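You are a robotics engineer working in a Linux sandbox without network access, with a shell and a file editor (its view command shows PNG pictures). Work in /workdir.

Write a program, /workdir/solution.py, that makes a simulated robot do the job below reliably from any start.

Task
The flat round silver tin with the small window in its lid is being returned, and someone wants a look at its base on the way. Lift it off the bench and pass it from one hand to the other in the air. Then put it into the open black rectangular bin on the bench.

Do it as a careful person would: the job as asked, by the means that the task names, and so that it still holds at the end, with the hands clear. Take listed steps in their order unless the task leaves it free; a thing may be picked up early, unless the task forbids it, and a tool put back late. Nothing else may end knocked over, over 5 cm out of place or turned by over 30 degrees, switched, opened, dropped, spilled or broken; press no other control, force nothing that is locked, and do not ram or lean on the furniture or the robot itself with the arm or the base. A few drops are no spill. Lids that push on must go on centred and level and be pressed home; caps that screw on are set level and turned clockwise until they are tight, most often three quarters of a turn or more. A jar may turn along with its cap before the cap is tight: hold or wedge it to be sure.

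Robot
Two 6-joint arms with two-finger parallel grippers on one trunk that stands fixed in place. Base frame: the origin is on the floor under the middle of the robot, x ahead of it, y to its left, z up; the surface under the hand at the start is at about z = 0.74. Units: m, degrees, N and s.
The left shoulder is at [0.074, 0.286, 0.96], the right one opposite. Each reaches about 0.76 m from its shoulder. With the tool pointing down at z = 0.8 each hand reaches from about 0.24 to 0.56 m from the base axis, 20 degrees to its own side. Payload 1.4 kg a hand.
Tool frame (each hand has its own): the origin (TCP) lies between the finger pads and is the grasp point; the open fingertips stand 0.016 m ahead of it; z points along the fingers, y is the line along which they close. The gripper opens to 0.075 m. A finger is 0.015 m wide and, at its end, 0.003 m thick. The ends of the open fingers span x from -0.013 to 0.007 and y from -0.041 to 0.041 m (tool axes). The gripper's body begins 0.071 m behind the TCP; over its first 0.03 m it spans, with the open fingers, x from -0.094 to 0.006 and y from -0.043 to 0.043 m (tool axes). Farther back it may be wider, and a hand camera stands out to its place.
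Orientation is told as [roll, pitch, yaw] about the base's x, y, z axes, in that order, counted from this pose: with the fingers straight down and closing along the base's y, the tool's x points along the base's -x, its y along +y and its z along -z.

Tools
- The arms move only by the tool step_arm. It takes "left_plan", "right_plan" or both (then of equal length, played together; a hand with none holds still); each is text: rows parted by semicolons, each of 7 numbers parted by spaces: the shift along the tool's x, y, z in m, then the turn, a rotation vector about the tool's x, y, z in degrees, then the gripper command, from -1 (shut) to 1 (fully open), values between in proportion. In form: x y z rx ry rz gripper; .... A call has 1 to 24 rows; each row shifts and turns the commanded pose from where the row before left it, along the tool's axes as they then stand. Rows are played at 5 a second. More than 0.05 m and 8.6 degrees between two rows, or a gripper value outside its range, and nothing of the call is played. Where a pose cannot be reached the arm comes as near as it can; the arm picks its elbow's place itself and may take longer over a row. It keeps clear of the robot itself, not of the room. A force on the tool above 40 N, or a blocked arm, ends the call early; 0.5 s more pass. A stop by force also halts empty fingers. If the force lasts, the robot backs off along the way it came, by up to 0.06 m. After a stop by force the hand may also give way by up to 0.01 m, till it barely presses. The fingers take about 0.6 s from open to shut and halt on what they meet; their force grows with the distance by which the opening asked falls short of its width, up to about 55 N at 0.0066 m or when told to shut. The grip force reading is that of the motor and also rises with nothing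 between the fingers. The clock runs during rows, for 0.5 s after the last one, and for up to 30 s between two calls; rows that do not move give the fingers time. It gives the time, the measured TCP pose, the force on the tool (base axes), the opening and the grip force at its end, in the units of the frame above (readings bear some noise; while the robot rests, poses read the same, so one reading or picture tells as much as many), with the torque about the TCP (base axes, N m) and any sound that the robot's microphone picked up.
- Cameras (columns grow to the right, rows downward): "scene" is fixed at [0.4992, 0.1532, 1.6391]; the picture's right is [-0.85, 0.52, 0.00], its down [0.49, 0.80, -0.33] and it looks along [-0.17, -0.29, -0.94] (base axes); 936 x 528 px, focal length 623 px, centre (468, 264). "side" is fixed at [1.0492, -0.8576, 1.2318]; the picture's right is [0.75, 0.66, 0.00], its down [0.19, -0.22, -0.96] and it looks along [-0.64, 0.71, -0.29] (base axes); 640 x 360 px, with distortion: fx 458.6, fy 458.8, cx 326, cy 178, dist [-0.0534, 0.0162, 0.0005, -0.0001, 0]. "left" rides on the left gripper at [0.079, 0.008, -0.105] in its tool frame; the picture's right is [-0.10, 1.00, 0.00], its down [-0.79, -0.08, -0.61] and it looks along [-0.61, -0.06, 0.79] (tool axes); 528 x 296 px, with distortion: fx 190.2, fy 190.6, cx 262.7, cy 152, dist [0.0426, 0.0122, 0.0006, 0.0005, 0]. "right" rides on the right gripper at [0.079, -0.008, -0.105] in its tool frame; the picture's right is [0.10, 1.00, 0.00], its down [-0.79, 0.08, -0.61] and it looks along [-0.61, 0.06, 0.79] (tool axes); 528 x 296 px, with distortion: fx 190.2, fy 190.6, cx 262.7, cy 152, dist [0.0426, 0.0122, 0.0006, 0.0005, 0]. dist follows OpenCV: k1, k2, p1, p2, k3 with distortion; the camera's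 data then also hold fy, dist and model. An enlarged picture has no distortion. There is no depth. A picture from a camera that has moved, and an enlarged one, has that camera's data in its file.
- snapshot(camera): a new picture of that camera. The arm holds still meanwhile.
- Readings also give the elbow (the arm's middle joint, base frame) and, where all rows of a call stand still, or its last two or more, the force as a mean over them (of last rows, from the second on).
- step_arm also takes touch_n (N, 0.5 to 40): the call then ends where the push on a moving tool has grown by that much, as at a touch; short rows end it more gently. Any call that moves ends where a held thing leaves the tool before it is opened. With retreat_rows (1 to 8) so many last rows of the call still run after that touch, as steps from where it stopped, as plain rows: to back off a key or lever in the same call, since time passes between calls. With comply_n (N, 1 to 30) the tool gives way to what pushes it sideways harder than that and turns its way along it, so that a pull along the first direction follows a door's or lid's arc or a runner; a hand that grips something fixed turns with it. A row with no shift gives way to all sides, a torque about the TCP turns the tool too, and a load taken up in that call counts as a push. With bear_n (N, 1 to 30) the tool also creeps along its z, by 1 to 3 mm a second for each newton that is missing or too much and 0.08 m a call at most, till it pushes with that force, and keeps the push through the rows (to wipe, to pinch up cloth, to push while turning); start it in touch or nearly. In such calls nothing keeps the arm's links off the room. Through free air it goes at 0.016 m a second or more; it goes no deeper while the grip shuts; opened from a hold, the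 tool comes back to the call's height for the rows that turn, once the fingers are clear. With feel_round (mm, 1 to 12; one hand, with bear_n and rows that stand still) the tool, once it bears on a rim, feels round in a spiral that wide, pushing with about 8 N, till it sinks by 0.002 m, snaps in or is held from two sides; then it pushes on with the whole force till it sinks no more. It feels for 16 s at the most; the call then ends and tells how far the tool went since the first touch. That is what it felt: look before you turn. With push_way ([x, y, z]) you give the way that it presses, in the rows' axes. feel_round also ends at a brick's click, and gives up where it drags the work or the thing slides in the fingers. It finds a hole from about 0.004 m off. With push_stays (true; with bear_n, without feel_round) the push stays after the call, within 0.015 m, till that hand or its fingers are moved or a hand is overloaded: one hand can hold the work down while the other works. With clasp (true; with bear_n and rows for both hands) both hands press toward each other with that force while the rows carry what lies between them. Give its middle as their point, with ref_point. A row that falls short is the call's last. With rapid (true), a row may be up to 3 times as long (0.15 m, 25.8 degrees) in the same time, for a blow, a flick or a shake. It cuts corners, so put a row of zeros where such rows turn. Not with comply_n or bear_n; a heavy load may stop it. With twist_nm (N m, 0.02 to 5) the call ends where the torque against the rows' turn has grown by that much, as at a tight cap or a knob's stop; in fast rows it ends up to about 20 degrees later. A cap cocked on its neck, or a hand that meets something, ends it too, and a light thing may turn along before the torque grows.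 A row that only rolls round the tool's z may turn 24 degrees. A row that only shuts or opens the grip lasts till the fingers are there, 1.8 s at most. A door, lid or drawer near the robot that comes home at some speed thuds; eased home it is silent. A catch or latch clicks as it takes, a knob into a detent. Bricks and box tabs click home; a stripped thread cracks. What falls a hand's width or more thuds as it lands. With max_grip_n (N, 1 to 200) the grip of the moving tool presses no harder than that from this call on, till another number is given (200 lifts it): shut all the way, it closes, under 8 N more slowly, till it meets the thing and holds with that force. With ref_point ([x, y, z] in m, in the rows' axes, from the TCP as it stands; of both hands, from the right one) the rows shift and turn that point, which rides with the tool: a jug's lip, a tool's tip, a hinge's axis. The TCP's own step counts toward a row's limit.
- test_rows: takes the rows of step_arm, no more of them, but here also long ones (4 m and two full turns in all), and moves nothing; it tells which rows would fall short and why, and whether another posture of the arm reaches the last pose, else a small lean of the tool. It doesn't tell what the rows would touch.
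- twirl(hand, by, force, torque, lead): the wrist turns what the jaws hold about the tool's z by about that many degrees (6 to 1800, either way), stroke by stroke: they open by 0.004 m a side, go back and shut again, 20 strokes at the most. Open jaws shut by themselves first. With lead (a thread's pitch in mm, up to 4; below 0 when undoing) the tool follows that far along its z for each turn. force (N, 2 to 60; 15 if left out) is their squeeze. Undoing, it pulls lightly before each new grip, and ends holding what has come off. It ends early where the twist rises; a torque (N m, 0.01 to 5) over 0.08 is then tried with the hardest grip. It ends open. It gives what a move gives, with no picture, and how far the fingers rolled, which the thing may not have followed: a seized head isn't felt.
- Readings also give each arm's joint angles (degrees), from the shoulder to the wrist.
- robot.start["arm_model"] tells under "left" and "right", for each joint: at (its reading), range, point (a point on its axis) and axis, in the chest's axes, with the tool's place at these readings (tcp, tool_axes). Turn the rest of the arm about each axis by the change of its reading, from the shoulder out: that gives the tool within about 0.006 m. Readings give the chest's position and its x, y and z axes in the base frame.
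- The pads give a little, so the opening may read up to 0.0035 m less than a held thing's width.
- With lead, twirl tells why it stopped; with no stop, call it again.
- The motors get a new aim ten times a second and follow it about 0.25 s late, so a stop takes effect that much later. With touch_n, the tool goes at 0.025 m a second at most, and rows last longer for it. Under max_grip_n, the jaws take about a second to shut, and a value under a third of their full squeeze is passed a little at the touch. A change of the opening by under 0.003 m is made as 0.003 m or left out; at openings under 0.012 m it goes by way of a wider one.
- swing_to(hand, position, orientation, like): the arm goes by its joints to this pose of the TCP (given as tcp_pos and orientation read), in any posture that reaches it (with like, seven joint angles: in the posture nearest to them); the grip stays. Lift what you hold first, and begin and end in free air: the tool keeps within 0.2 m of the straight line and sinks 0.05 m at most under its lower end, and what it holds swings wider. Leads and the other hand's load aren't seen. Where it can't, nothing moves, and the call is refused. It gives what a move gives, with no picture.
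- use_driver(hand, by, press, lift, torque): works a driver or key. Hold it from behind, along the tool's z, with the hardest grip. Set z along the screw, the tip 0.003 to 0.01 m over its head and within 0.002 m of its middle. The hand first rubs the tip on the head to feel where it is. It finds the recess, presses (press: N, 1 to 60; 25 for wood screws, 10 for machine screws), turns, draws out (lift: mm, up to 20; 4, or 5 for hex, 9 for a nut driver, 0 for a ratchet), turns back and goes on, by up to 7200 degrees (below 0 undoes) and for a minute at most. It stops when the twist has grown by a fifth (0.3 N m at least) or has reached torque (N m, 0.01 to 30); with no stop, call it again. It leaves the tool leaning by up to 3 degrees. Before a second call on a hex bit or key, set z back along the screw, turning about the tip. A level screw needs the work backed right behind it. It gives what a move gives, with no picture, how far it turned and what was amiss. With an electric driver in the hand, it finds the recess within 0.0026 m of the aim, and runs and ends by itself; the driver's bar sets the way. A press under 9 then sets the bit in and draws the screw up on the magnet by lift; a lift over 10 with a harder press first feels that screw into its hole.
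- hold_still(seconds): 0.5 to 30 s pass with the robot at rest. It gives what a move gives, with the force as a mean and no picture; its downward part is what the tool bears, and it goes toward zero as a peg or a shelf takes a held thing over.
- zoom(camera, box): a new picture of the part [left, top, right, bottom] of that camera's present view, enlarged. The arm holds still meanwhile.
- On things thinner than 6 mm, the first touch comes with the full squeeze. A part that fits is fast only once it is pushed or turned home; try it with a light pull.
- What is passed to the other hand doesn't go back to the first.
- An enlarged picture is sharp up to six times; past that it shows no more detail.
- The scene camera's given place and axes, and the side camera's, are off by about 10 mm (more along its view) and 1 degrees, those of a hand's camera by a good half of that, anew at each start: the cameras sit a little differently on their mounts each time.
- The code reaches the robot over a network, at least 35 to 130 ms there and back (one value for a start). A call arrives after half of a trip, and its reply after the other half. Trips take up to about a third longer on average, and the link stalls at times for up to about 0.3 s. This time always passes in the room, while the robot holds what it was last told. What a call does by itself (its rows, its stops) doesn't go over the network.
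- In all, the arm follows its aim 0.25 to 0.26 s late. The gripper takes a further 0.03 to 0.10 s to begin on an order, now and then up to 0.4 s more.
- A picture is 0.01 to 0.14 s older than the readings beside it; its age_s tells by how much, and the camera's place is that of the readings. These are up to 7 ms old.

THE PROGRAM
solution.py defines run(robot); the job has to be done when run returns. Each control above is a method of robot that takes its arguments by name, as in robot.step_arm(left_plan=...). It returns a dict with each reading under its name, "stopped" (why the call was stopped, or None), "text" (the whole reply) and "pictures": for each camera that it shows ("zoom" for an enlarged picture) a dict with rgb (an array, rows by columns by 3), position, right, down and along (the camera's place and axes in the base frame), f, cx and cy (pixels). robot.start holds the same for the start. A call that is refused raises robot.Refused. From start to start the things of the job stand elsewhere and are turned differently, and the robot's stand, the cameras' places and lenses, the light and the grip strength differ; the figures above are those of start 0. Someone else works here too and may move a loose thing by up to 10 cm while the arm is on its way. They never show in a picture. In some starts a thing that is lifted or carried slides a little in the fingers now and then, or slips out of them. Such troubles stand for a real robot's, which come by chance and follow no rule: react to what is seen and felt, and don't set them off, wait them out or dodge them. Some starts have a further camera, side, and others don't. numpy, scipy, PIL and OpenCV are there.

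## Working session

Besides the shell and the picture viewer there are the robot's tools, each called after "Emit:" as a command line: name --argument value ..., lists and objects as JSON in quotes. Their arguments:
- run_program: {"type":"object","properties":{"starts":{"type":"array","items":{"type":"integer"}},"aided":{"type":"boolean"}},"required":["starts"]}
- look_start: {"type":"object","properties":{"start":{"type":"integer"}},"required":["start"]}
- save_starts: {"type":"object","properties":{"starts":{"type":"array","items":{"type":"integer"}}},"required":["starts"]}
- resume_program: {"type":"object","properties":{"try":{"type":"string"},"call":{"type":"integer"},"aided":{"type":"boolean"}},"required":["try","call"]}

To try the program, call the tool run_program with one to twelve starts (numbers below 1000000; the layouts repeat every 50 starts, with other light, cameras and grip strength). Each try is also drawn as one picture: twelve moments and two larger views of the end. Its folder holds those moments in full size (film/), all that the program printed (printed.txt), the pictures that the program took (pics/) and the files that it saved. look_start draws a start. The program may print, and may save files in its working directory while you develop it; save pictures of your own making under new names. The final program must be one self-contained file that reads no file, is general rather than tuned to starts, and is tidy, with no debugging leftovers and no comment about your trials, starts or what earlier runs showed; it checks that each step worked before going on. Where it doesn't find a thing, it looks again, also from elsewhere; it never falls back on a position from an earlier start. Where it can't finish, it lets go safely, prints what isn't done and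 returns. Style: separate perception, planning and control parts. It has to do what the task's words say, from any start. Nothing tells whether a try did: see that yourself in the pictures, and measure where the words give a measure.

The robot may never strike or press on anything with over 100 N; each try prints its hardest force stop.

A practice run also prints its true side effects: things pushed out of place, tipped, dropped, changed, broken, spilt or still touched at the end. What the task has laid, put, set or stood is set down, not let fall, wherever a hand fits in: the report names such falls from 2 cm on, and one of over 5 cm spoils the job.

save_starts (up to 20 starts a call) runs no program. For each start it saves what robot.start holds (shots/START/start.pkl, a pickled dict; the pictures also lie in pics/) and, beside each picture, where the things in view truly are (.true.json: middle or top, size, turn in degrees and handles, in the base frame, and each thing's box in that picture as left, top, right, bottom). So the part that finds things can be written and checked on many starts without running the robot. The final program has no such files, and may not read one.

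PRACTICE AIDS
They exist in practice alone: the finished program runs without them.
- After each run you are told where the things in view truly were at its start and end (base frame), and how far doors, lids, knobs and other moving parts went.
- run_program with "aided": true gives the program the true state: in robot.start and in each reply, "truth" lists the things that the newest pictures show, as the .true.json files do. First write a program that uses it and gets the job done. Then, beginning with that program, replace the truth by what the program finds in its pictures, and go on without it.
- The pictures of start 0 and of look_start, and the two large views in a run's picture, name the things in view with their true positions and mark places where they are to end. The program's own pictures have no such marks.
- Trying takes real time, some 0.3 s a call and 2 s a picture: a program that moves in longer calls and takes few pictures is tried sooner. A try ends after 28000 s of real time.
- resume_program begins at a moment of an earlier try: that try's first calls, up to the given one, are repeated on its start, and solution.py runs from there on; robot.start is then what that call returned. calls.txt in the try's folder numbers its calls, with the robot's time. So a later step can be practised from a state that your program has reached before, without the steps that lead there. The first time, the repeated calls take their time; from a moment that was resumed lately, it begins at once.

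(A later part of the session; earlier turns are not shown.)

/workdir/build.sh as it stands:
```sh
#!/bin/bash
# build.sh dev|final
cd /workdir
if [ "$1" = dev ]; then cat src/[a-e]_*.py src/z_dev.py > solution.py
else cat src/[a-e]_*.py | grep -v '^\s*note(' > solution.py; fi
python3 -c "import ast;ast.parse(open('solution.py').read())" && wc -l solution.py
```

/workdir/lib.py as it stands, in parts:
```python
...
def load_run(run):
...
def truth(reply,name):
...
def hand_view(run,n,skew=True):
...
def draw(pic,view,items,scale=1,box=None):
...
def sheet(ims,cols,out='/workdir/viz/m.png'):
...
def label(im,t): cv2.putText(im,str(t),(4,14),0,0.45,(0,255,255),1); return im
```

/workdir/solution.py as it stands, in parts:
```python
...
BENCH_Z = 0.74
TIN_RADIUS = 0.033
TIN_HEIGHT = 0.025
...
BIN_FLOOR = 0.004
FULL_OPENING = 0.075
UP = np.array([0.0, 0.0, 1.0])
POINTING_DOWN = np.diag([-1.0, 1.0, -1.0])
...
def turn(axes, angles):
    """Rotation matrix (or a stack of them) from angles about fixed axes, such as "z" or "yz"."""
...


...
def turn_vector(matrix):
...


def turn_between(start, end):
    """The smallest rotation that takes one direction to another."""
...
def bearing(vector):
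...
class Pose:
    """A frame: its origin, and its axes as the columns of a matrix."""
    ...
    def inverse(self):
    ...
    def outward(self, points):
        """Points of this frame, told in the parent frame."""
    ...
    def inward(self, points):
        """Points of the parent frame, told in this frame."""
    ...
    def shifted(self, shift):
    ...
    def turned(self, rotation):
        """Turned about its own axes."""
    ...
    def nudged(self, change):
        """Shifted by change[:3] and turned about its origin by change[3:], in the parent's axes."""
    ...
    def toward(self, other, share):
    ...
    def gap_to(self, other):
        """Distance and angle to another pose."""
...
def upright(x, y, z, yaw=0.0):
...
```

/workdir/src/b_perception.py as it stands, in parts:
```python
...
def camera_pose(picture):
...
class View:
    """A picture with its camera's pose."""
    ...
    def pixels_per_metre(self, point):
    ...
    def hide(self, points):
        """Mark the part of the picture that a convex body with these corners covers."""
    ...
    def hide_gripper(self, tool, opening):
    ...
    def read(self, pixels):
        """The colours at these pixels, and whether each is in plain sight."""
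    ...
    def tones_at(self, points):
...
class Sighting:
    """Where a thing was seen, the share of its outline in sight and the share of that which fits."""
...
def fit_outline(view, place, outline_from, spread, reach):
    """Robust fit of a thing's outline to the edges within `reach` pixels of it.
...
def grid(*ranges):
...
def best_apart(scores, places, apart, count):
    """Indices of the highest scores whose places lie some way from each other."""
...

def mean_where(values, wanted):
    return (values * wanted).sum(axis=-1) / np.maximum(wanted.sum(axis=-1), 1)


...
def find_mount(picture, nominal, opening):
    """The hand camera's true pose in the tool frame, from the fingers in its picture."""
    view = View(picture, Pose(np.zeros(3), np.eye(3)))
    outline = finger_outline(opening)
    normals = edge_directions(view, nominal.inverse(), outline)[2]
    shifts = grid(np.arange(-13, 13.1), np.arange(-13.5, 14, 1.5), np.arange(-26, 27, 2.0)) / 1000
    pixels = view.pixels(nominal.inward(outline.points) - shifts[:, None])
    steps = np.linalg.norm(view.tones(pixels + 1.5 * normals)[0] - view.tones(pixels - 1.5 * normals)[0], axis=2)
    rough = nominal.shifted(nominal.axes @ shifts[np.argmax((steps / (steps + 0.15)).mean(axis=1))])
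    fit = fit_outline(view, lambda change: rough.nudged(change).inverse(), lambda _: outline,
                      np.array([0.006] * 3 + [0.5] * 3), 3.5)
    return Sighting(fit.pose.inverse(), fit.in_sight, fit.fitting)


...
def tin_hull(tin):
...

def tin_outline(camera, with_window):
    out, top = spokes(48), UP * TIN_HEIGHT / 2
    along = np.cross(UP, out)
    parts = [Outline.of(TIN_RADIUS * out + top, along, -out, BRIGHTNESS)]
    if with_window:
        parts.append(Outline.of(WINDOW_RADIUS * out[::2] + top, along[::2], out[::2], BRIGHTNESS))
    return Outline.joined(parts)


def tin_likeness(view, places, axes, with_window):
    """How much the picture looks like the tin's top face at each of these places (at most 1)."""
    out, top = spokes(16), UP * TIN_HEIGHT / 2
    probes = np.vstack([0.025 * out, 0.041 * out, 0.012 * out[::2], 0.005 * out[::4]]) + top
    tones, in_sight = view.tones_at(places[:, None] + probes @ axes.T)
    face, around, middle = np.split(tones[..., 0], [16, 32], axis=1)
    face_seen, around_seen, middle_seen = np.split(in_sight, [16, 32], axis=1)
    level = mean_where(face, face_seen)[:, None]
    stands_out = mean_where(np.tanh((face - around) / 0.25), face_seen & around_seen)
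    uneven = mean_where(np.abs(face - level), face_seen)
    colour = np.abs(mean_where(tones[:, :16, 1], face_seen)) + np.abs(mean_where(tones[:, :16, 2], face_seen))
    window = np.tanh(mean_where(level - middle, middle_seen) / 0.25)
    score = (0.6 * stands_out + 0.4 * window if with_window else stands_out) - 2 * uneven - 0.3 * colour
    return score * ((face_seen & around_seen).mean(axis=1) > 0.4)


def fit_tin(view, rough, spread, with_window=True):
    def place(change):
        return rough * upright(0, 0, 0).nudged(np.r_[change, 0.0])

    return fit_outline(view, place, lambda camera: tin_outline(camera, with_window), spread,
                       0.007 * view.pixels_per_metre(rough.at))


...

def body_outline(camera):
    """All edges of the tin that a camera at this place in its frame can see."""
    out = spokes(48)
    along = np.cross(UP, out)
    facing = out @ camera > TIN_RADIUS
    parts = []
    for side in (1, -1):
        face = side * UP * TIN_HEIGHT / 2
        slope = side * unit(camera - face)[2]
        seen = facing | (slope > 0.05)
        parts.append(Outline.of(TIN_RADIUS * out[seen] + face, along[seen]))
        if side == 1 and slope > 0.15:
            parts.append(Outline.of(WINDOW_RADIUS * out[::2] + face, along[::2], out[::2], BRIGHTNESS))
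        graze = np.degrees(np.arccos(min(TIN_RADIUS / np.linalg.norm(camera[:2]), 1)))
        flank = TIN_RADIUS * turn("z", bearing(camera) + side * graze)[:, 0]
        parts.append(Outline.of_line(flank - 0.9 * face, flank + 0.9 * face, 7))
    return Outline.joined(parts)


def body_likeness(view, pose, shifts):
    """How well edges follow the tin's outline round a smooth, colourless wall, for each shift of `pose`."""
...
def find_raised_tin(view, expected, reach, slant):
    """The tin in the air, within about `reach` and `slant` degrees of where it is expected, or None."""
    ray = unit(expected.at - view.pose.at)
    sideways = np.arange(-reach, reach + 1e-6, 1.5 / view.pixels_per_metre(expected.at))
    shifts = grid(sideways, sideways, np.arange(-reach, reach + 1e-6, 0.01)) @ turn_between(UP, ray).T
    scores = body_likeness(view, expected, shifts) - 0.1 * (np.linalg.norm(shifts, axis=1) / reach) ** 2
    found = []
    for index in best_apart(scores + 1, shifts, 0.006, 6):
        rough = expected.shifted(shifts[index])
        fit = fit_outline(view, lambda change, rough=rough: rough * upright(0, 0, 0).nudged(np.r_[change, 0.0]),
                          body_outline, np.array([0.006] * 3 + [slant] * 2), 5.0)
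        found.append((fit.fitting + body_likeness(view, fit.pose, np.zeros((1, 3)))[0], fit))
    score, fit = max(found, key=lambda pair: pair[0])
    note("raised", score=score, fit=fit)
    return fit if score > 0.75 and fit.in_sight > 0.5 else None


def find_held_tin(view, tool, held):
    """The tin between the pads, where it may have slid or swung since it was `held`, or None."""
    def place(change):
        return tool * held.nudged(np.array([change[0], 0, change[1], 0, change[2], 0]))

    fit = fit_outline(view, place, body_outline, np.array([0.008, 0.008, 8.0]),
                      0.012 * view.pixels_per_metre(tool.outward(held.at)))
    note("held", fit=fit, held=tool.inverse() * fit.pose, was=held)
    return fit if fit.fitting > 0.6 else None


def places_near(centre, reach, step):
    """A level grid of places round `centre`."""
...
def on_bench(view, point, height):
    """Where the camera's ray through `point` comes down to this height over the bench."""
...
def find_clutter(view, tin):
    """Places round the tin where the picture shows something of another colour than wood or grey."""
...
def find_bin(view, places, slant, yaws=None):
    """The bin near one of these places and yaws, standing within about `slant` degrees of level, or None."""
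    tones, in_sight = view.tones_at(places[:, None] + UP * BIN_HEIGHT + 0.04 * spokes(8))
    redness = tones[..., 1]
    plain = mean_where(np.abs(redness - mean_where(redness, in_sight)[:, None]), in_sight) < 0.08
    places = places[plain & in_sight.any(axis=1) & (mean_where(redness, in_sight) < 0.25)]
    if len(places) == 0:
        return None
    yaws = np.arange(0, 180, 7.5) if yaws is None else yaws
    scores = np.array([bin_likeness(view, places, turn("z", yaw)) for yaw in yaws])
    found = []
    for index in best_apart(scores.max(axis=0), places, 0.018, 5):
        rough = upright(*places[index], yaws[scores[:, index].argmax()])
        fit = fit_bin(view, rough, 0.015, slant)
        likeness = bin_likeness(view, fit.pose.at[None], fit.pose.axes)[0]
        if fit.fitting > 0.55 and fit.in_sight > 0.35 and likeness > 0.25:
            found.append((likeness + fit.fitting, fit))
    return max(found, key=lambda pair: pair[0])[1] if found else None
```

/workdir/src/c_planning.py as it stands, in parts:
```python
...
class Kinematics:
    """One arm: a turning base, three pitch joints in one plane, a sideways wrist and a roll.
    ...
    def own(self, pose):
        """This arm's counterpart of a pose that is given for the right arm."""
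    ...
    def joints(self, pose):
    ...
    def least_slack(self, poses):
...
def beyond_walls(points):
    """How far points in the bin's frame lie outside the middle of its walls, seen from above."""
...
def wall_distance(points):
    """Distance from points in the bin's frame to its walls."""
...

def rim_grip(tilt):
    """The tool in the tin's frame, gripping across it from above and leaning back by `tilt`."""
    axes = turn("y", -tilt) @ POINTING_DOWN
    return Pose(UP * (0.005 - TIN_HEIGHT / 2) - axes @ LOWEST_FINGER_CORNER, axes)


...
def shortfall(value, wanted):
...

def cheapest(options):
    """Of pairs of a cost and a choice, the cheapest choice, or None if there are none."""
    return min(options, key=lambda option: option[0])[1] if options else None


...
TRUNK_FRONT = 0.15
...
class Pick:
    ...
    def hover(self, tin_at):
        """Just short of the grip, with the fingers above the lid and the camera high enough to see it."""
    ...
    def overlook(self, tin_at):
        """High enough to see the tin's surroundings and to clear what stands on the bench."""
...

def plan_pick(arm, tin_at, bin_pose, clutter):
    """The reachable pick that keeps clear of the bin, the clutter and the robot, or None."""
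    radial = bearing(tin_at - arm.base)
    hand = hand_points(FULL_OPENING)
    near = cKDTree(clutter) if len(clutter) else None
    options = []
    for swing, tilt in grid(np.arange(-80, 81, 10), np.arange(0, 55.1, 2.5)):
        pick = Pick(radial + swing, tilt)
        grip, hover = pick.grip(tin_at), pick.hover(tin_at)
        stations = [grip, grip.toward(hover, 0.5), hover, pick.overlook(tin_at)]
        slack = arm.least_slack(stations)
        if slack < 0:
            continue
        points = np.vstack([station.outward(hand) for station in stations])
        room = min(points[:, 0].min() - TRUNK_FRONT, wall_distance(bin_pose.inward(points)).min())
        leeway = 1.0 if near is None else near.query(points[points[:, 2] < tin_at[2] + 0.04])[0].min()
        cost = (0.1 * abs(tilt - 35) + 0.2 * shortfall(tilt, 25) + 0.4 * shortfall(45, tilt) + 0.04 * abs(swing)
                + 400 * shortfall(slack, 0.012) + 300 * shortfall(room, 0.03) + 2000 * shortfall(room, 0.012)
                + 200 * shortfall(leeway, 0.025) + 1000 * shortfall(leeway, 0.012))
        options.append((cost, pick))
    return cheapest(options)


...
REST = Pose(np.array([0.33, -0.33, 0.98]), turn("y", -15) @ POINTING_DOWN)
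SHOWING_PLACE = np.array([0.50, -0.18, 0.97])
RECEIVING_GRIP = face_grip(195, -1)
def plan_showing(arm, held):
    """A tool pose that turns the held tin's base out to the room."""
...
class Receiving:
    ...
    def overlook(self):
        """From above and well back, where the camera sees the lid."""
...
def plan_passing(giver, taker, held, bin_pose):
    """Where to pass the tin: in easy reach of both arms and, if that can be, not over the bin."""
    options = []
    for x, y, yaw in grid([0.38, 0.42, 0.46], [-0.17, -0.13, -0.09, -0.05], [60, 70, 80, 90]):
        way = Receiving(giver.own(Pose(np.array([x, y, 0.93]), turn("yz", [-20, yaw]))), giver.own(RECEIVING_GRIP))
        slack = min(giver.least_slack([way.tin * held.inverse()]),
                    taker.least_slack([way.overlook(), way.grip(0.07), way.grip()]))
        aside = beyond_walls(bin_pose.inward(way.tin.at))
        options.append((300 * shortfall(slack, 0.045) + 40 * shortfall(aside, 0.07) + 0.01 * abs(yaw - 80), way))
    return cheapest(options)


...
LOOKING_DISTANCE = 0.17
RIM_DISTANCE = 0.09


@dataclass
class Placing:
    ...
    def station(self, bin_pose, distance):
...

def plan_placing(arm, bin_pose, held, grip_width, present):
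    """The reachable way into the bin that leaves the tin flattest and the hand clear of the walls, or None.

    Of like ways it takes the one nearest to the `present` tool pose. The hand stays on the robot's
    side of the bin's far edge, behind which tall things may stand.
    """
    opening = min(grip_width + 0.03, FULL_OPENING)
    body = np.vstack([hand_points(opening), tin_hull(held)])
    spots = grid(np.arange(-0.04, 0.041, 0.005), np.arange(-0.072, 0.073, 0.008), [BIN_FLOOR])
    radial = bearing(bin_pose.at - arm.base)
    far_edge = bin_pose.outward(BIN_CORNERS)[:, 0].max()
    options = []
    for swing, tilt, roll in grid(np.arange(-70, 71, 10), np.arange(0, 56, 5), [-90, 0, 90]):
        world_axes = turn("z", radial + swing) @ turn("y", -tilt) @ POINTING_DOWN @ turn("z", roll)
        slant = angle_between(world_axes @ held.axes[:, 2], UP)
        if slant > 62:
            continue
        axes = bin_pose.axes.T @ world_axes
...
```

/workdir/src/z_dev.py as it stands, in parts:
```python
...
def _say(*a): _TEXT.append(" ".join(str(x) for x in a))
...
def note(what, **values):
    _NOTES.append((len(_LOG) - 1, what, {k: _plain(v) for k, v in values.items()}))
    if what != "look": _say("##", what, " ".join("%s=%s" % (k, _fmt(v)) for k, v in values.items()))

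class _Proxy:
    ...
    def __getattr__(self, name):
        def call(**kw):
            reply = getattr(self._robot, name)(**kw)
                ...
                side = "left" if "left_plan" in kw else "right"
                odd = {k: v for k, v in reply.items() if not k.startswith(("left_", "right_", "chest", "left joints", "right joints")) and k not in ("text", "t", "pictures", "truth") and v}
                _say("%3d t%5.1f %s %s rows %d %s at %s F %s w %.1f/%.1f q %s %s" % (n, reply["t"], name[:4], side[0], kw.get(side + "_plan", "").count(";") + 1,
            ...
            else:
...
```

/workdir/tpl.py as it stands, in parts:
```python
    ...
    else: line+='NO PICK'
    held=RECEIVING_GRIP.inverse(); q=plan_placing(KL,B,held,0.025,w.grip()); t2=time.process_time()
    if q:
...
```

View /workdir/viz/m.png

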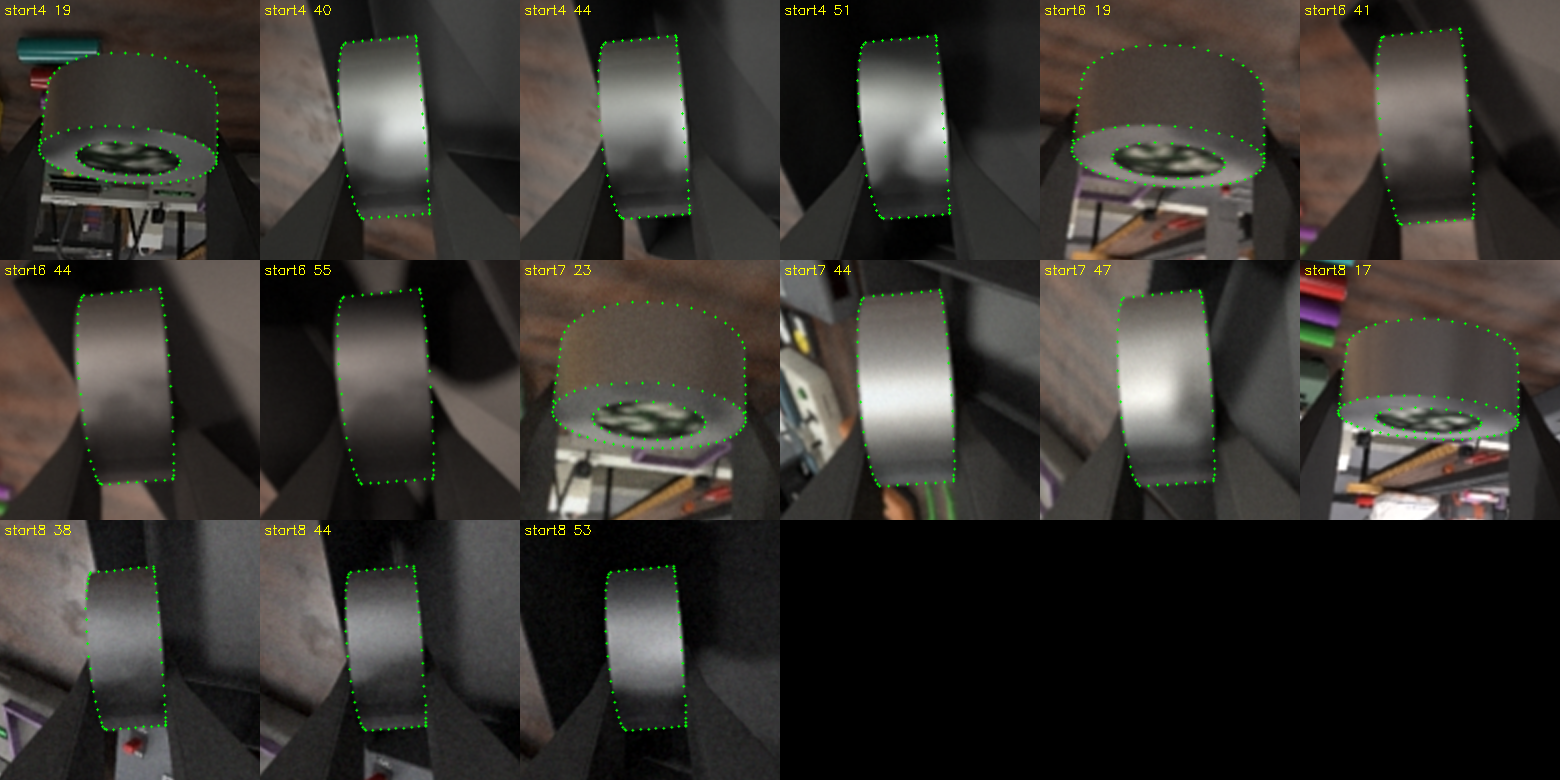

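```bash
cd /workdir && cat > src/d_control.py <<'EOF'


# ======================================================================================
# Control
# ======================================================================================

ROWS_PER_CALL = 24
ROW_SHIFT = 0.04
ROW_TURN = 7.5
GRIP_FORCE = 35
CLEAR_HEIGHT = BENCH_Z + 0.15


class Setback(Exception):
    """A step did not work out, but may on another attempt."""


class Impasse(Exception):
    """The job can't be finished."""


def evenly_along(path, pace):
    """Poses along `path` (a function of 0 to 1) that lie one row apart at this share of full speed."""
    shares = np.linspace(0, 1, 25)
    poses = [path(share) for share in shares]
    gaps = np.array([a.gap_to(b) for a, b in zip(poses, poses[1:])])
    rows = np.r_[0, np.cumsum((gaps / [ROW_SHIFT, ROW_TURN]).max(axis=1) / pace + 1e-9)]
    marks = np.linspace(0, rows[-1], int(rows[-1]) + 2)
    return [path(share) for share in np.interp(marks, rows, shares)]


class Hand:
    """One arm with its gripper and camera. `held` is the tin's pose in the tool frame, or None."""

    def __init__(self, robot, side):
        self.robot, self.side = robot, side
        self.arm = Kinematics(robot.start, side)
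        self.asked_opening = FULL_OPENING
        self.held = None
        self.held_width = 0.0
        self._take_readings(robot.start)
        picture = robot.start["pictures"][side]
        self.told_mount = self.reading.inverse() * camera_pose(picture)
        self.mount = find_mount(picture, self.told_mount, self.opening)

    @property
    def pose(self):
        return self.reading.turned(self.arm.skew)

    def _take_readings(self, reply):
        self.reading = Pose(np.array(reply[f"{self.side}_tcp_pos"]),
                            turn("xyz", reply[f"{self.side}_orientation"]) @ POINTING_DOWN)
        self.opening = reply[f"{self.side}_grip_width"]
        if self.held is not None and self.opening < 0.6 * self.held_width:
            self.held = None
            raise Setback(f"the tin slipped out of the {self.side} hand")

    def _play(self, poses, **limits):
        """Lead the tool from the first of these poses through the others."""
        poses = [pose.turned(self.arm.skew.T) for pose in poses]
        grip = 2 * self.asked_opening / FULL_OPENING - 1
        rows = [" ".join(f"{value:.5f}" for value in (*step.at, *turn_vector(step.axes), grip))
                for step in (a.inverse() * b for a, b in zip(poses, poses[1:]))]
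        for first in range(0, len(rows), ROWS_PER_CALL):
            plan = "; ".join(rows[first:first + ROWS_PER_CALL])
            reply = self.robot.step_arm(**{f"{self.side}_plan": plan}, **limits)
            self._take_readings(reply)
            if reply["stopped"]:
                self.wait(1.5)
                raise Setback(f"the {self.side} arm {reply['stopped']}")

    def wait(self, seconds):
        self._take_readings(self.robot.hold_still(seconds=seconds))

    def slide(self, goal, pace=1.0):
        """Move in a straight line."""
        start = self.pose
        self._play(evenly_along(lambda share: start.toward(goal, share), pace))

    def settle(self, goal, within, pace=1.0, blocked=0.03):
        """Slide to `goal` and make up for what the soft joints fall short, unless that is `blocked` or more."""
        for _ in range(3):
            distance, angle = self.pose.gap_to(goal)
            if distance < within and angle < 2:
                return
            self.slide(goal, pace)
            distance, angle = self.pose.gap_to(goal)
            if distance > blocked or angle > 15:
                raise Setback(f"the {self.side} hand can't get to where it is needed")

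    def travel(self, goal, within=0.02):
        """Move through free air with all joints turning evenly, which keeps them in range."""
        distance, angle = self.pose.gap_to(goal)
        if distance > within or angle > 5:
            start, end = self.arm.joints(self.pose), self.arm.joints(goal)
            self._play(evenly_along(lambda share: self.arm.pose(start + share * (end - start)), 1.0))
        distance, angle = self.pose.gap_to(goal)
        if distance > within or angle > 5:
            self.settle(goal, within)

    def rise(self, pace=1.0):
        """Go straight up till the hand is clear of what stands on the bench."""
        missing = CLEAR_HEIGHT - self.pose.at[2]
        if missing > 0.02:
            self.slide(self.pose.shifted(missing * UP), pace)

    def park(self):
        self.rise()
        if self.held is None:
            self.asked_opening = FULL_OPENING
        self.travel(self.arm.own(REST), 0.03)

    def open(self, opening=FULL_OPENING):
        """Open the fingers, and make sure that they have."""
        self.held, self.asked_opening = None, opening
        for _ in range(3):
            self._play([self.pose] * 2)
            if self.opening > opening - 0.004:
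                return
        raise Setback(f"the {self.side} hand doesn't open")

    def grasp(self, held, width):
        """Shut the fingers on the tin, which should then be this wide and sit about as in `held`."""
        self.asked_opening = 0.0
        self._play([self.pose] * 2, max_grip_n=GRIP_FORCE)
        self.wait(0.5)
        if not -0.0055 < self.opening - width < 0.003:
            self.open()
            raise Setback(f"the {self.side} hand missed the tin")
        self.held, self.held_width = Pose(held.at * [1, 0, 1], held.axes), self.opening

    def look(self):
        """A picture from the hand's camera; it also tells anew how a held tin sits."""
        picture = self.robot.snapshot(camera=self.side)["pictures"][self.side]
        self.reading = camera_pose(picture) * self.told_mount.inverse()
        view = View(picture, self.pose * self.mount)
        note("look", hand=self)
        view.hide_gripper(self.pose, self.opening)
        if self.held is not None:
            self.held = find_held_tin(view, self.pose, self.held) or self.held
            view.hide(tin_hull(self.pose * self.held))
        return view

    def level_by(self, seen):
        """Learn the tool's skew from a thing that truly stands level; tell where that thing then is."""
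        in_tool = self.pose.inverse() * seen
        self.arm.skew = self.reading.axes.T @ turn_between(seen.axes[:, 2], UP) @ self.pose.axes
        return self.pose * in_tool
EOF
cat > src/e_job.py <<'EOF'


# ======================================================================================
# The job
# ======================================================================================

ATTEMPTS = 10
BENCH_MIDDLE = np.array([0.5, 0.0, BENCH_Z])
FIXED_CAMERA_SLANT = 1.0
HAND_CAMERA_SLANT = 5.0


class Job:
    """The steps in their order. After a setback it goes on from wherever the tin then is."""

    def __init__(self, robot):
        self.robot = robot
        self.hands = [Hand(robot, side) for side in ("right", "left")]
        self.bin = None
        self.free_spots = []
        self.lid_up = True
        self.lifted = self.shown = self.placed = False
        self.taker = None

    @property
    def holder(self):
        return next((hand for hand in self.hands if hand.held is not None), None)

    def do(self):
        for _ in range(ATTEMPTS):
            try:
                self.carry_on()
                print("Done: the tin was passed from hand to hand and lies in the bin.")
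                return
            except (Setback, self.robot.Refused) as setback:
                note("SETBACK", why=setback)
                print(f"Setback: {setback}.")
            except Impasse as impasse:
                print(f"Can't go on: {impasse}.")
                break
        self.give_up()

    def carry_on(self):
        if self.holder is None:
            tin_at = self.survey()
            self.placed = self.taker is not None and lies_in(self.bin, tin_at)
            if not self.placed:
                self.pick_up(tin_at)
        if not self.placed:
            if not self.shown:
                self.show_base()
            if self.taker is None:
                self.pass_over()
            self.put_in_bin()
        self.park()

    def park(self):
        for hand in self.hands:
            hand.park()

    # ---- Looking --------------------------------------------------------------------

    def views(self):
        """Pictures of the bench from one place after another, each with how far it may be out of level."""
        self.park()
        for camera in ("scene", "side"):
            if camera in self.robot.start["pictures"]:
                picture = self.robot.snapshot(camera=camera)["pictures"][camera]
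                yield View(picture, camera_pose(picture)), FIXED_CAMERA_SLANT
        for hand in self.hands:
            for lookout in LOOKOUTS:
                hand.travel(hand.arm.own(lookout))
                yield hand.look(), HAND_CAMERA_SLANT
            hand.park()

    def spot_tin(self, view, places, slant):
        """The tin lying flat near one of these places, or None. Once handled, it may lie on its lid."""
        for lid_up in (True, False) if self.lifted else (True,):
            tin = find_tin(view, places, slant, lid_up)
            if tin:
                self.lid_up = lid_up
                return tin
        return None

    def survey(self):
        """Find the bin and, unless a hand holds it, the tin; tell roughly where the tin lies."""
        bin_pose = tin_at = None
        for view, slant in self.views():
            seen = bin_pose is None and find_bin(view, places_near(BENCH_MIDDLE, 0.4, 0.01), slant)
            if seen:
                self.bin = bin_pose = upright(*on_bench(view, seen.at, 0.0), bearing(seen.axes[:, 0]))
            if self.holder is None and tin_at is None:
                seen = self.spot_tin(view, places_near(BENCH_MIDDLE + UP * TIN_HEIGHT / 2, 0.55, 0.005), slant)
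                tin_at = on_bench(view, seen.at, TIN_HEIGHT / 2) if seen else None
            note("survey", bin=bin_pose, tin=tin_at, lid_up=self.lid_up)
            if bin_pose and (self.holder or tin_at is not None):
                return tin_at
        raise Impasse(f"the {'tin' if bin_pose else 'bin'} is nowhere to be seen")

    # ---- Picking up -----------------------------------------------------------------

    def choose_hand(self, tin_at):
        """A hand that reaches the tin, with its way to it. Once passed, the tin stays with the taker."""
        def detour(hand):
            return np.linalg.norm(tin_at - hand.arm.base) - np.linalg.norm(self.bin.at - hand.arm.base)

        for hand in [self.taker] if self.taker else sorted(self.hands, key=detour):
            pick = plan_pick(hand.arm, tin_at, self.bin, [], rough=True)
            if pick:
                return hand, pick
        raise Impasse("the tin lies out of reach")

    def size_up(self, hand, rough):
        """From the overlook, tell where the tin truly lies and how to take it."""
        view = hand.look()
        seen = self.spot_tin(view, places_near(rough, 0.13, 0.005), HAND_CAMERA_SLANT)
        if seen is None:
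            raise Setback("the tin is not where it was seen")
        clutter = seen.inward(find_clutter(view, seen))
        tin = hand.level_by(seen)
        if np.linalg.norm(tin.at - rough) < 0.05:
            self.bin = self.bin.shifted(tin.at - rough)
        pick = plan_pick(hand.arm, tin.at, self.bin, tin.outward(clutter))
        note("size up", hand=hand, tin=tin, bin=self.bin, clutter=len(clutter), pick=pick, lid_up=self.lid_up)
        if pick is None:
            raise Setback("there is no way to the tin")
        return tin.at, pick

    def line_up(self, hand, pick, tin_at):
        """Hover before the tin till two looks agree on where it lies; tell where that is."""
        for glance in range(4):
            hand.settle(pick.hover(tin_at), 0.003, 0.7)
            seen = find_tin(hand.look(), places_near(tin_at, 0.02, 0.004), HAND_CAMERA_SLANT, self.lid_up)
            if seen is None or np.linalg.norm(seen.at - tin_at) > 0.02:
                break
            before, tin_at = tin_at, hand.level_by(seen).at
            note("line up", hand=hand, tin=tin_at)
            if glance > 0 and np.linalg.norm(tin_at - before) < 0.003:
                return tin_at
            hand.wait(0.5)
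        raise Setback("the tin has moved")

    def pick_up(self, rough):
        hand, pick = self.choose_hand(rough)
        for other in self.hands:
            if other is not hand:
                other.park()
        hand.travel(pick.overlook(rough))
        tin_at, pick = self.size_up(hand, rough)
        hand.travel(pick.overlook(tin_at))
        tin_at = self.line_up(hand, pick, tin_at)
        hand.settle(pick.grip(tin_at), 0.003, 0.25, blocked=0.014)
        hand.grasp(hand.pose.inverse() * upright(*tin_at, pick.heading), 2 * TIN_RADIUS)
        self.lifted = True
        self.free_spots = [tin_at * [1, 1, 0] + UP * BENCH_Z]
        hand.rise(0.6)
        hand.look()

    # ---- Showing and passing --------------------------------------------------------

    def show_base(self):
        hand = self.holder
        hand.rise()
        if self.lid_up:
            hand.travel(plan_showing(hand.arm, hand.held))
        hand.wait(2.0)
        self.shown = True

    def receive(self, taker, way):
        """Bring the taking hand to the tin and shut it there."""
        taker.travel(way.overlook())
        seen = find_raised_tin(taker.look(), way.tin, 0.035, HAND_CAMERA_SLANT)
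        if seen:
            # From afar, the taker's skew puts as much error into its view as the readings hold.
            way.tin = way.tin.toward(seen, 0.5)
        taker.slide(way.grip(0.07))
        try:
            taker.settle(way.grip(0.07), 0.006)
            taker.settle(way.grip(0.012), 0.005, 0.35, blocked=0.018)
            way.tin = find_raised_tin(taker.look(), way.tin, 0.022, HAND_CAMERA_SLANT) or way.tin
            taker.settle(way.grip(), 0.003, 0.25, blocked=0.018)
            taker.grasp(Pose(taker.pose.inward(way.tin.at), way.in_tin.axes.T), TIN_HEIGHT)
            taker.look()
            if np.linalg.norm(taker.held.at - way.in_tin.inverse().at) > 0.012:
                raise Setback(f"the {taker.side} hand has a poor hold of the tin")
        except Setback:
            taker.open()
            taker.slide(way.grip(0.08), 0.5)
            raise

    def pass_over(self):
        giver = self.holder
        taker = next(hand for hand in self.hands if hand is not giver)
        taker.park()
        giver.wait(0.5)
        way = plan_passing(giver.arm, taker.arm, giver.held, self.bin)
        giver.travel(way.tin * giver.held.inverse())
        giver.look()
        giver.wait(0.5)
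        way.tin = giver.pose * giver.held
        note("passing", tin=way.tin)
        self.free_spots.append(way.tin.at * [1, 1, 0] + UP * BENCH_Z)
        self.receive(taker, way)
        self.taker = taker
        away = (giver.pose * giver.held).axes @ [-0.06, 0.0, 0.04]
        giver.open()
        giver.slide(giver.pose.shifted(away), 0.5)
        giver.park()
        taker.wait(0.5)

    # ---- Putting down ---------------------------------------------------------------

    def plan_way_down(self, hand, spots):
        placing = plan_placing(hand.arm, self.bin, spots, hand.held, hand.opening, hand.pose)
        if placing is None:
            raise Setback("there is no way to set the tin down")
        note("placing", room=placing.room, tool=self.bin * placing.tool, held=hand.held)
        return placing

    def spot_bin(self, hand):
        """Tell whether the hand's camera shows the bin near where it was last seen, and note where."""
        view, yaw = hand.look(), bearing(self.bin.axes[:, 0])
        seen = (find_bin(view, places_near(self.bin.at, 0.05, 0.01), HAND_CAMERA_SLANT, yaw + np.arange(-8, 9, 4))
                or find_bin(view, places_near(self.bin.at, 0.13, 0.01), HAND_CAMERA_SLANT, yaw + np.arange(-45, 46, 7.5)))
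        if seen:
            self.bin = hand.level_by(seen)
        note("spot bin", hand=hand, seen=seen, bin=self.bin)
        return seen is not None

    def set_down(self, hand, placing):
        """From just over the rim, lower the tin till it stands, let it go and draw the hand out."""
        hand.settle(placing.station(self.bin, 0.03), 0.004, 0.35, blocked=0.016)
        hand.settle(placing.station(self.bin, 0).shifted(-0.004 * UP), 0.008, 0.15, blocked=0.018)
        note("down", gap=hand.pose.at - placing.station(self.bin, 0).at)
        hand.open(placing.opening)
        hand.slide(placing.station(self.bin, 0.05), 0.2)
        hand.slide(placing.station(self.bin, LOOKING_DISTANCE), 0.6)

    def put_in_bin(self):
        hand = self.holder
        hand.rise()
        hand.travel(self.plan_way_down(hand, BIN_SPOTS).station(self.bin, LOOKING_DISTANCE))
        if not self.spot_bin(hand):
            self.survey()
            raise Setback("the bin was not where it had been seen")
        placing = self.plan_way_down(hand, BIN_SPOTS)
        hand.travel(placing.station(self.bin, LOOKING_DISTANCE))
        for distance in (RIM_DISTANCE + 0.03, RIM_DISTANCE):
            hand.settle(placing.station(self.bin, distance), 0.004, 0.7)
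            before = self.bin
            if not self.spot_bin(hand) or self.bin.gap_to(before)[0] > 0.025:
                raise Setback("the bin has moved")
        hand.settle(placing.station(self.bin, RIM_DISTANCE), 0.003, 0.7)
        self.set_down(hand, placing)
        self.spot_bin(hand)
        tin = self.spot_tin(hand.look(), self.bin.outward(BIN_SPOTS + UP * TIN_HEIGHT / 2), HAND_CAMERA_SLANT)
        note("check", tin=tin)
        if tin is None or not lies_in(self.bin, tin.at):
            raise Setback("the tin is not yet seen in the bin")
        self.placed = True

    def give_up(self):
        """Lay a held tin on a free part of the bench, draw the hands back and tell what is left."""
        try:
            self.park()
            hand = self.holder
            if hand:
                placing = self.plan_way_down(hand, self.bin.inward(self.free_spots))
                hand.travel(placing.station(self.bin, LOOKING_DISTANCE))
                hand.settle(placing.station(self.bin, RIM_DISTANCE), 0.004)
                self.set_down(hand, placing)
                hand.park()
        except (Setback, self.robot.Refused) as setback:
            print(f"While drawing back: {setback}.")
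        steps = {"lifting the tin": self.lifted, "showing its base": self.shown,
                 "passing it to the other hand": self.taker is not None,
                 "putting it in the bin": self.placed, "letting it go": self.holder is None}
        print("Not done:", ", ".join(step for step, done in steps.items() if not done) or "drawing the hands back")


def run(robot):
    Job(robot).do()
EOF
python3 - <<'EOF'
s=open('/workdir/src/b_perception.py').read()
s=s.replace('''    return Sighting(fit.pose.inverse(), fit.in_sight, fit.fitting)
''','''    return fit.pose.inverse() if fit.fitting > 0.6 else nominal
''')
s=s.replace('''def tin_likeness(view, places, axes, with_window):''','''def tin_likeness(view, places, axes, with_window):''')
old=s[s.index('def fit_tin('):s.index('def body_outline(')]
new='''def fit_tin(view, rough, outline_from, spread, reach):
    """Fit the tin's place and tilt; its turn about its own axis stays as in `rough`."""
    return fit_outline(view, lambda change: rough * upright(0, 0, 0).nudged(np.r_[change, 0.0]),
                       outline_from, spread, reach)


def find_tin(view, places, slant, with_window):
    """The tin lying within about `slant` degrees of level near one of these places, or None."""
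    places = places[view.tones_at(places)[1]]
    if len(places) == 0:
        return None
    found = []
    for index in best_apart(tin_likeness(view, places, np.eye(3), with_window), places, 0.02, 4):
        fit = fit_tin(view, upright(*places[index]), lambda _: face_outline(with_window),
                      np.array([0.02] * 3 + [slant] * 2), 0.007 * view.pixels_per_metre(places[index]))
        likeness = tin_likeness(view, fit.pose.at[None], fit.pose.axes, with_window)[0]
        note("tin?", fit=fit, likeness=likeness, window=with_window)
        if fit.fitting > 0.65 and fit.in_sight > 0.5 and likeness > 0.3:
            found.append((likeness + fit.fitting, fit.pose))
    return best_of(found)


'''
s=s.replace(old,new)
s=s.replace('def tin_outline(camera, with_window):','def face_outline(with_window):')
s=s.replace('''        rough = expected.shifted(shifts[index])
        fit = fit_outline(view, lambda change, rough=rough: rough * upright(0, 0, 0).nudged(np.r_[change, 0.0]),
                          body_outline, np.array([0.006] * 3 + [slant] * 2), 5.0)
        found.append((fit.fitting + body_likeness(view, fit.pose, np.zeros((1, 3)))[0], fit))
    score, fit = max(found, key=lambda pair: pair[0])
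    note("raised", score=score, fit=fit)
    return fit if score > 0.75 and fit.in_sight > 0.5 else None
''','''        fit = fit_tin(view, expected.shifted(shifts[index]), body_outline, np.array([0.006] * 3 + [slant] * 2), 5.0)
        score = fit.fitting + body_likeness(view, fit.pose, np.zeros((1, 3)))[0]
        note("raised?", score=score, fit=fit)
        if score > 0.75 and fit.in_sight > 0.5:
            found.append((score, fit.pose))
    note("raised", seen=best_of(found), expected=expected, score=max([f[0] for f in found] + [0]))
    return best_of(found)
''')
s=s.replace('''    """The tin between the pads, where it may have slid or swung since it was `held`, or None."""''','''    """The tin's pose in the tool frame, where it may have slid or swung since it was `held`, or None."""''')
s=s.replace('''    return fit if fit.fitting > 0.6 else None


def places_near''','''    return tool.inverse() * fit.pose if fit.fitting > 0.6 else None


def places_near''')
s=s.replace('''        if fit.fitting > 0.55 and fit.in_sight > 0.35 and likeness > 0.25:
            found.append((likeness + fit.fitting, fit))
    return max(found, key=lambda pair: pair[0])[1] if found else None
''','''        note("bin?", fit=fit, likeness=likeness)
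        if fit.fitting > 0.55 and fit.in_sight > 0.35 and likeness > 0.25:
            found.append((likeness + fit.fitting, fit.pose))
    return best_of(found)
''')
s=s.replace('''def mean_where(''','''def best_of(options):
    """Of pairs of a score and a choice, the best choice, or None if there are none."""
    return max(options, key=lambda option: option[0])[1] if options else None


def mean_where(''')
open('/workdir/src/b_perception.py','w').write(s)

s=open('/workdir/src/c_planning.py').read()
s=s.replace('''def cheapest(options):
    """Of pairs of a cost and a choice, the cheapest choice, or None if there are none."""
    return min(options, key=lambda option: option[0])[1] if options else None
''','''def cheapest(options):
    return best_of([(-cost, choice) for cost, choice in options])
''')
s=s.replace('''def rim_grip(tilt):''','''def lies_in(bin_pose, point):
    return bool(beyond_walls(bin_pose.inward(point)) < 0)


def rim_grip(tilt):''')
s=s.replace('''def plan_pick(arm, tin_at, bin_pose, clutter):
    """The reachable pick that keeps clear of the bin, the clutter and the robot, or None."""''','''def plan_pick(arm, tin_at, bin_pose, clutter, rough=False):
    """The reachable pick that keeps clear of the bin, the clutter and the robot, or None.

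    Where the places are only `rough`, a pick that just fails is good enough to go and look.
    """
    doubt = 0.04 if rough else 0.0''')
s=s.replace('''        if slack < 0:
            continue
        points = np.vstack([station.outward(hand) for station in stations])
        room = min(points[:, 0].min() - TRUNK_FRONT, wall_distance(bin_pose.inward(points)).min())
''','''        if slack < -doubt or arm.least_slack(stations[-1:]) < -doubt / 4:
            continue
        points = np.vstack([station.outward(hand) for station in stations])
        room = min(points[:, 0].min() - TRUNK_FRONT, wall_distance(bin_pose.inward(points)).min())
        if room < 0.002 - doubt:
            continue
''')
s=s.replace('''SHOWING_PLACE =''','''LOOKOUTS = [REST, Pose(np.array([0.42, -0.14, 0.98]), REST.axes)]
SHOWING_PLACE =''')
s=s.replace('''        options.append((300 * shortfall(slack, 0.045) + 40 * shortfall(aside, 0.07) + 0.01 * abs(yaw - 80), way))''','''        options.append((300 * shortfall(slack, 0.045) + 40 * shortfall(aside, 0.07) + 0.01 * abs(yaw - 80) - y, way))''')
s=s.replace('''RIM_DISTANCE = 0.09
''','''RIM_DISTANCE = 0.09
BIN_SPOTS = grid(np.arange(-0.04, 0.041, 0.005), np.arange(-0.072, 0.073, 0.008), [BIN_FLOOR])
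''')
s=s.replace('def plan_placing(arm, bin_pose, held, grip_width, present):','def plan_placing(arm, bin_pose, spots, held, grip_width, present):')
s=s.replace('''    """The reachable way into the bin that leaves the tin flattest and the hand clear of the walls, or None.

    Of like ways it takes the one nearest to the `present` tool pose. The hand stays on the robot's
    side of the bin's far edge, behind which tall things may stand.
''','''    """The reachable way to one of the `spots` (in the bin's frame) that is clear of the walls, or None.

    It leaves the tin as flat as it can, and of like ways it takes the one nearest to the `present`
    tool pose. The hand stays on the robot's side of the bin's far edge, where tall things may stand.
''')
s=s.replace('''    spots = grid(np.arange(-0.04, 0.041, 0.005), np.arange(-0.072, 0.073, 0.008), [BIN_FLOOR])
''','')
open('/workdir/src/c_planning.py','w').write(s)

s=open('/workdir/src/z_dev.py').read()
s=s.replace('''if what != "look": _say(''','''if what != "look" and not what.endswith("?"): _say(''')
open('/workdir/src/z_dev.py','w').write(s)
EOF
./build.sh dev; grep -n "note(" solution.py | head -40
```

```text
1347 solution.py
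386:        note("tin?", fit=fit, likeness=likeness, window=with_window)
436:        note("raised?", score=score, fit=fit)
439:    note("raised", seen=best_of(found), expected=expected, score=max([f[0] for f in found] + [0]))
450:    note("held", fit=fit, held=tool.inverse() * fit.pose, was=held)
549:        note("bin?", fit=fit, likeness=likeness)
990:        note("look", hand=self)
1037:                note("SETBACK", why=setback)
1096:            note("survey", bin=bin_pose, tin=tin_at, lid_up=self.lid_up)
1125:        note("size up", hand=hand, tin=tin, bin=self.bin, clutter=len(clutter), pick=pick, lid_up=self.lid_up)
1138:            note("line up", hand=hand, tin=tin_at)
1202:        note("passing", tin=way.tin)
1218:        note("placing", room=placing.room, tool=self.bin * placing.tool, held=hand.held)
1228:        note("spot bin", hand=hand, seen=seen, bin=self.bin)
1235:        note("down", gap=hand.pose.at - placing.station(self.bin, 0).at)
1258:        note("check", tin=tin)
1314:def note(what, **values):
```

```bash
cd /workdir && wc -l src/* && sed -i 's/plan_placing(KL,B,held/plan_placing(KL,B,BIN_SPOTS,held/' tpl.py && cat > t11.py <<'EOF'
from lib import *
import os
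ims=[]
for run in sorted(os.listdir('runs')):
    if not os.path.exists(f'runs/{run}/notes.pkl'): continue
    log,notes=load_run(run)
    k=[k for k,w,v in notes if w=='look'][0]
    view,tool,h,pic=hand_view(run,k); t=np.array(truth(log[k][2],'desiccant tin')['centre'])
    seen=find_tin(view,places_near(t+[0.02,0.02,0],0.13,0.005),5.0,True)
    c=find_clutter(view,seen)
    print(run,(seen.at-t)*1e3,len(c))
    ims.append(label(draw(pic,view,[(seen.outward(face_outline(True).points),(0,255,0))]+([(c,(255,0,255))] if len(c) else [])),run))
sheet(ims,3)
EOF
python3 t11.py; python3 tpl.py | cut -c1-150 | head -14
```

```text
  103 src/a_head.py
  449 src/b_perception.py
  301 src/c_planning.py
  148 src/d_control.py
  282 src/e_job.py
   64 src/z_dev.py
 1347 total
006_start0 [ 3.1 -3.9  5.1] 0
006_start1 [-1.2 -0.9 -0.1] 112
006_start11 [1.  3.7 5.6] 227
006_start12 [0.  8.1 8.5] 0
006_start13 [ 6.3  7.2 13.2] 0
006_start14 [ 0.7 -2.   0.4] 0
006_start15 [-1.2 -1.8 -7.3] 126
006_start3 [ -6.5  -3.7 -10.5] 93
006_start4 [ 4.2 -0.7  8.2] 0
006_start6 [6.5 2.3 9.4] 0
006_start7 [-12.7  -4.2 -18.2] 162
006_start8 [3.  1.3 7.8] 93
 0 sw  20 t 32.5 sl 76 rm 178 | show 46 pass [38. -5.] 80 sl 93 aside  81 | az  -86 t 50 rm 12 sl 54 far 0.63 beh  26 2.0
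 1 sw   0 t 35.0 sl 160 rm 217 | show 45 pass [38. -5.] 80 sl 93 aside  82 | az  -94 t 30 rm 10 sl 129 far 0.56 beh  48 2.0
 2 sw   0 t 35.0 sl 108 rm  77 | show 45 pass [ 38. -13.] 80 sl 71 aside  97 | az  -15 t 45 rm 13 sl 32 far 0.57 beh 104 1.5
 3 sw   0 t 35.0 sl 22 rm  73 | show 45 pass [38. -5.] 80 sl 93 aside 121 | az  -53 t 45 rm 11 sl 48 far 0.66 beh  42 
 4 sw   0 t 35.0 sl 124 rm 285 | show 45 pass [38. -5.] 80 sl 93 aside  95 | az  -87 t 30 rm  9 sl 175 far 0.53 beh  63 
 5 sw   0 t 40.0 sl 16 rm  83 | show 44 pass [38. -5.] 80 sl 93 aside 157 | az  -72 t 50 rm 12 sl 36 far 0.67 beh  14 
 6 sw   0 t 35.0 sl 134 rm  63 | show 45 pass [ 38. -17.] 80 sl 55 aside 104 | az  -94 t 30 rm 10 sl 63 far 0.59 beh  42 
 7 sw   0 t 35.0 sl 142 rm 228 | show 45 pass [38. -5.] 80 sl 93 aside 152 | az    2 t 35 rm  8 sl 27 far 0.59 beh  82 
 8 sw   0 t 35.0 sl 115 rm 160 | show 45 pass [38. -5.] 80 sl 93 aside  96 | az  -82 t 30 rm  9 sl 58 far 0.64 beh  43 
 9 sw   0 t 35.0 sl 14 rm  67 | show 45 pass [38. -5.] 80 sl 93 aside 178 | az    3 t 35 rm  8 sl 29 far 0.52 beh  55 
10 sw   0 t 47.5 sl 10 rm 131 | show 54 pass [38. -9.] 80 sl 84 aside  87 | az  -97 t 30 rm 13 sl 64 far 0.61 beh  50 
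11 sw   0 t 35.0 sl 108 rm 275 | show 45 pass [38. -5.] 80 sl 93 aside 168 | az  -73 t 45 rm 13 sl 133 far 0.51 beh  18 
12 sw   0 t 35.0 sl 150 rm  92 | show 45 pass [38. -5.] 80 sl 93 aside 138 | az  -23 t 40 rm 15 sl 88 far 0.64 beh  82 
13 sw  30 t 37.5 sl 52 rm  31 | show 44 pass [38. -5.] 80 sl 93 aside 106 | az   -4 t 35 rm 11 sl 27 far 0.65 beh 100 
```

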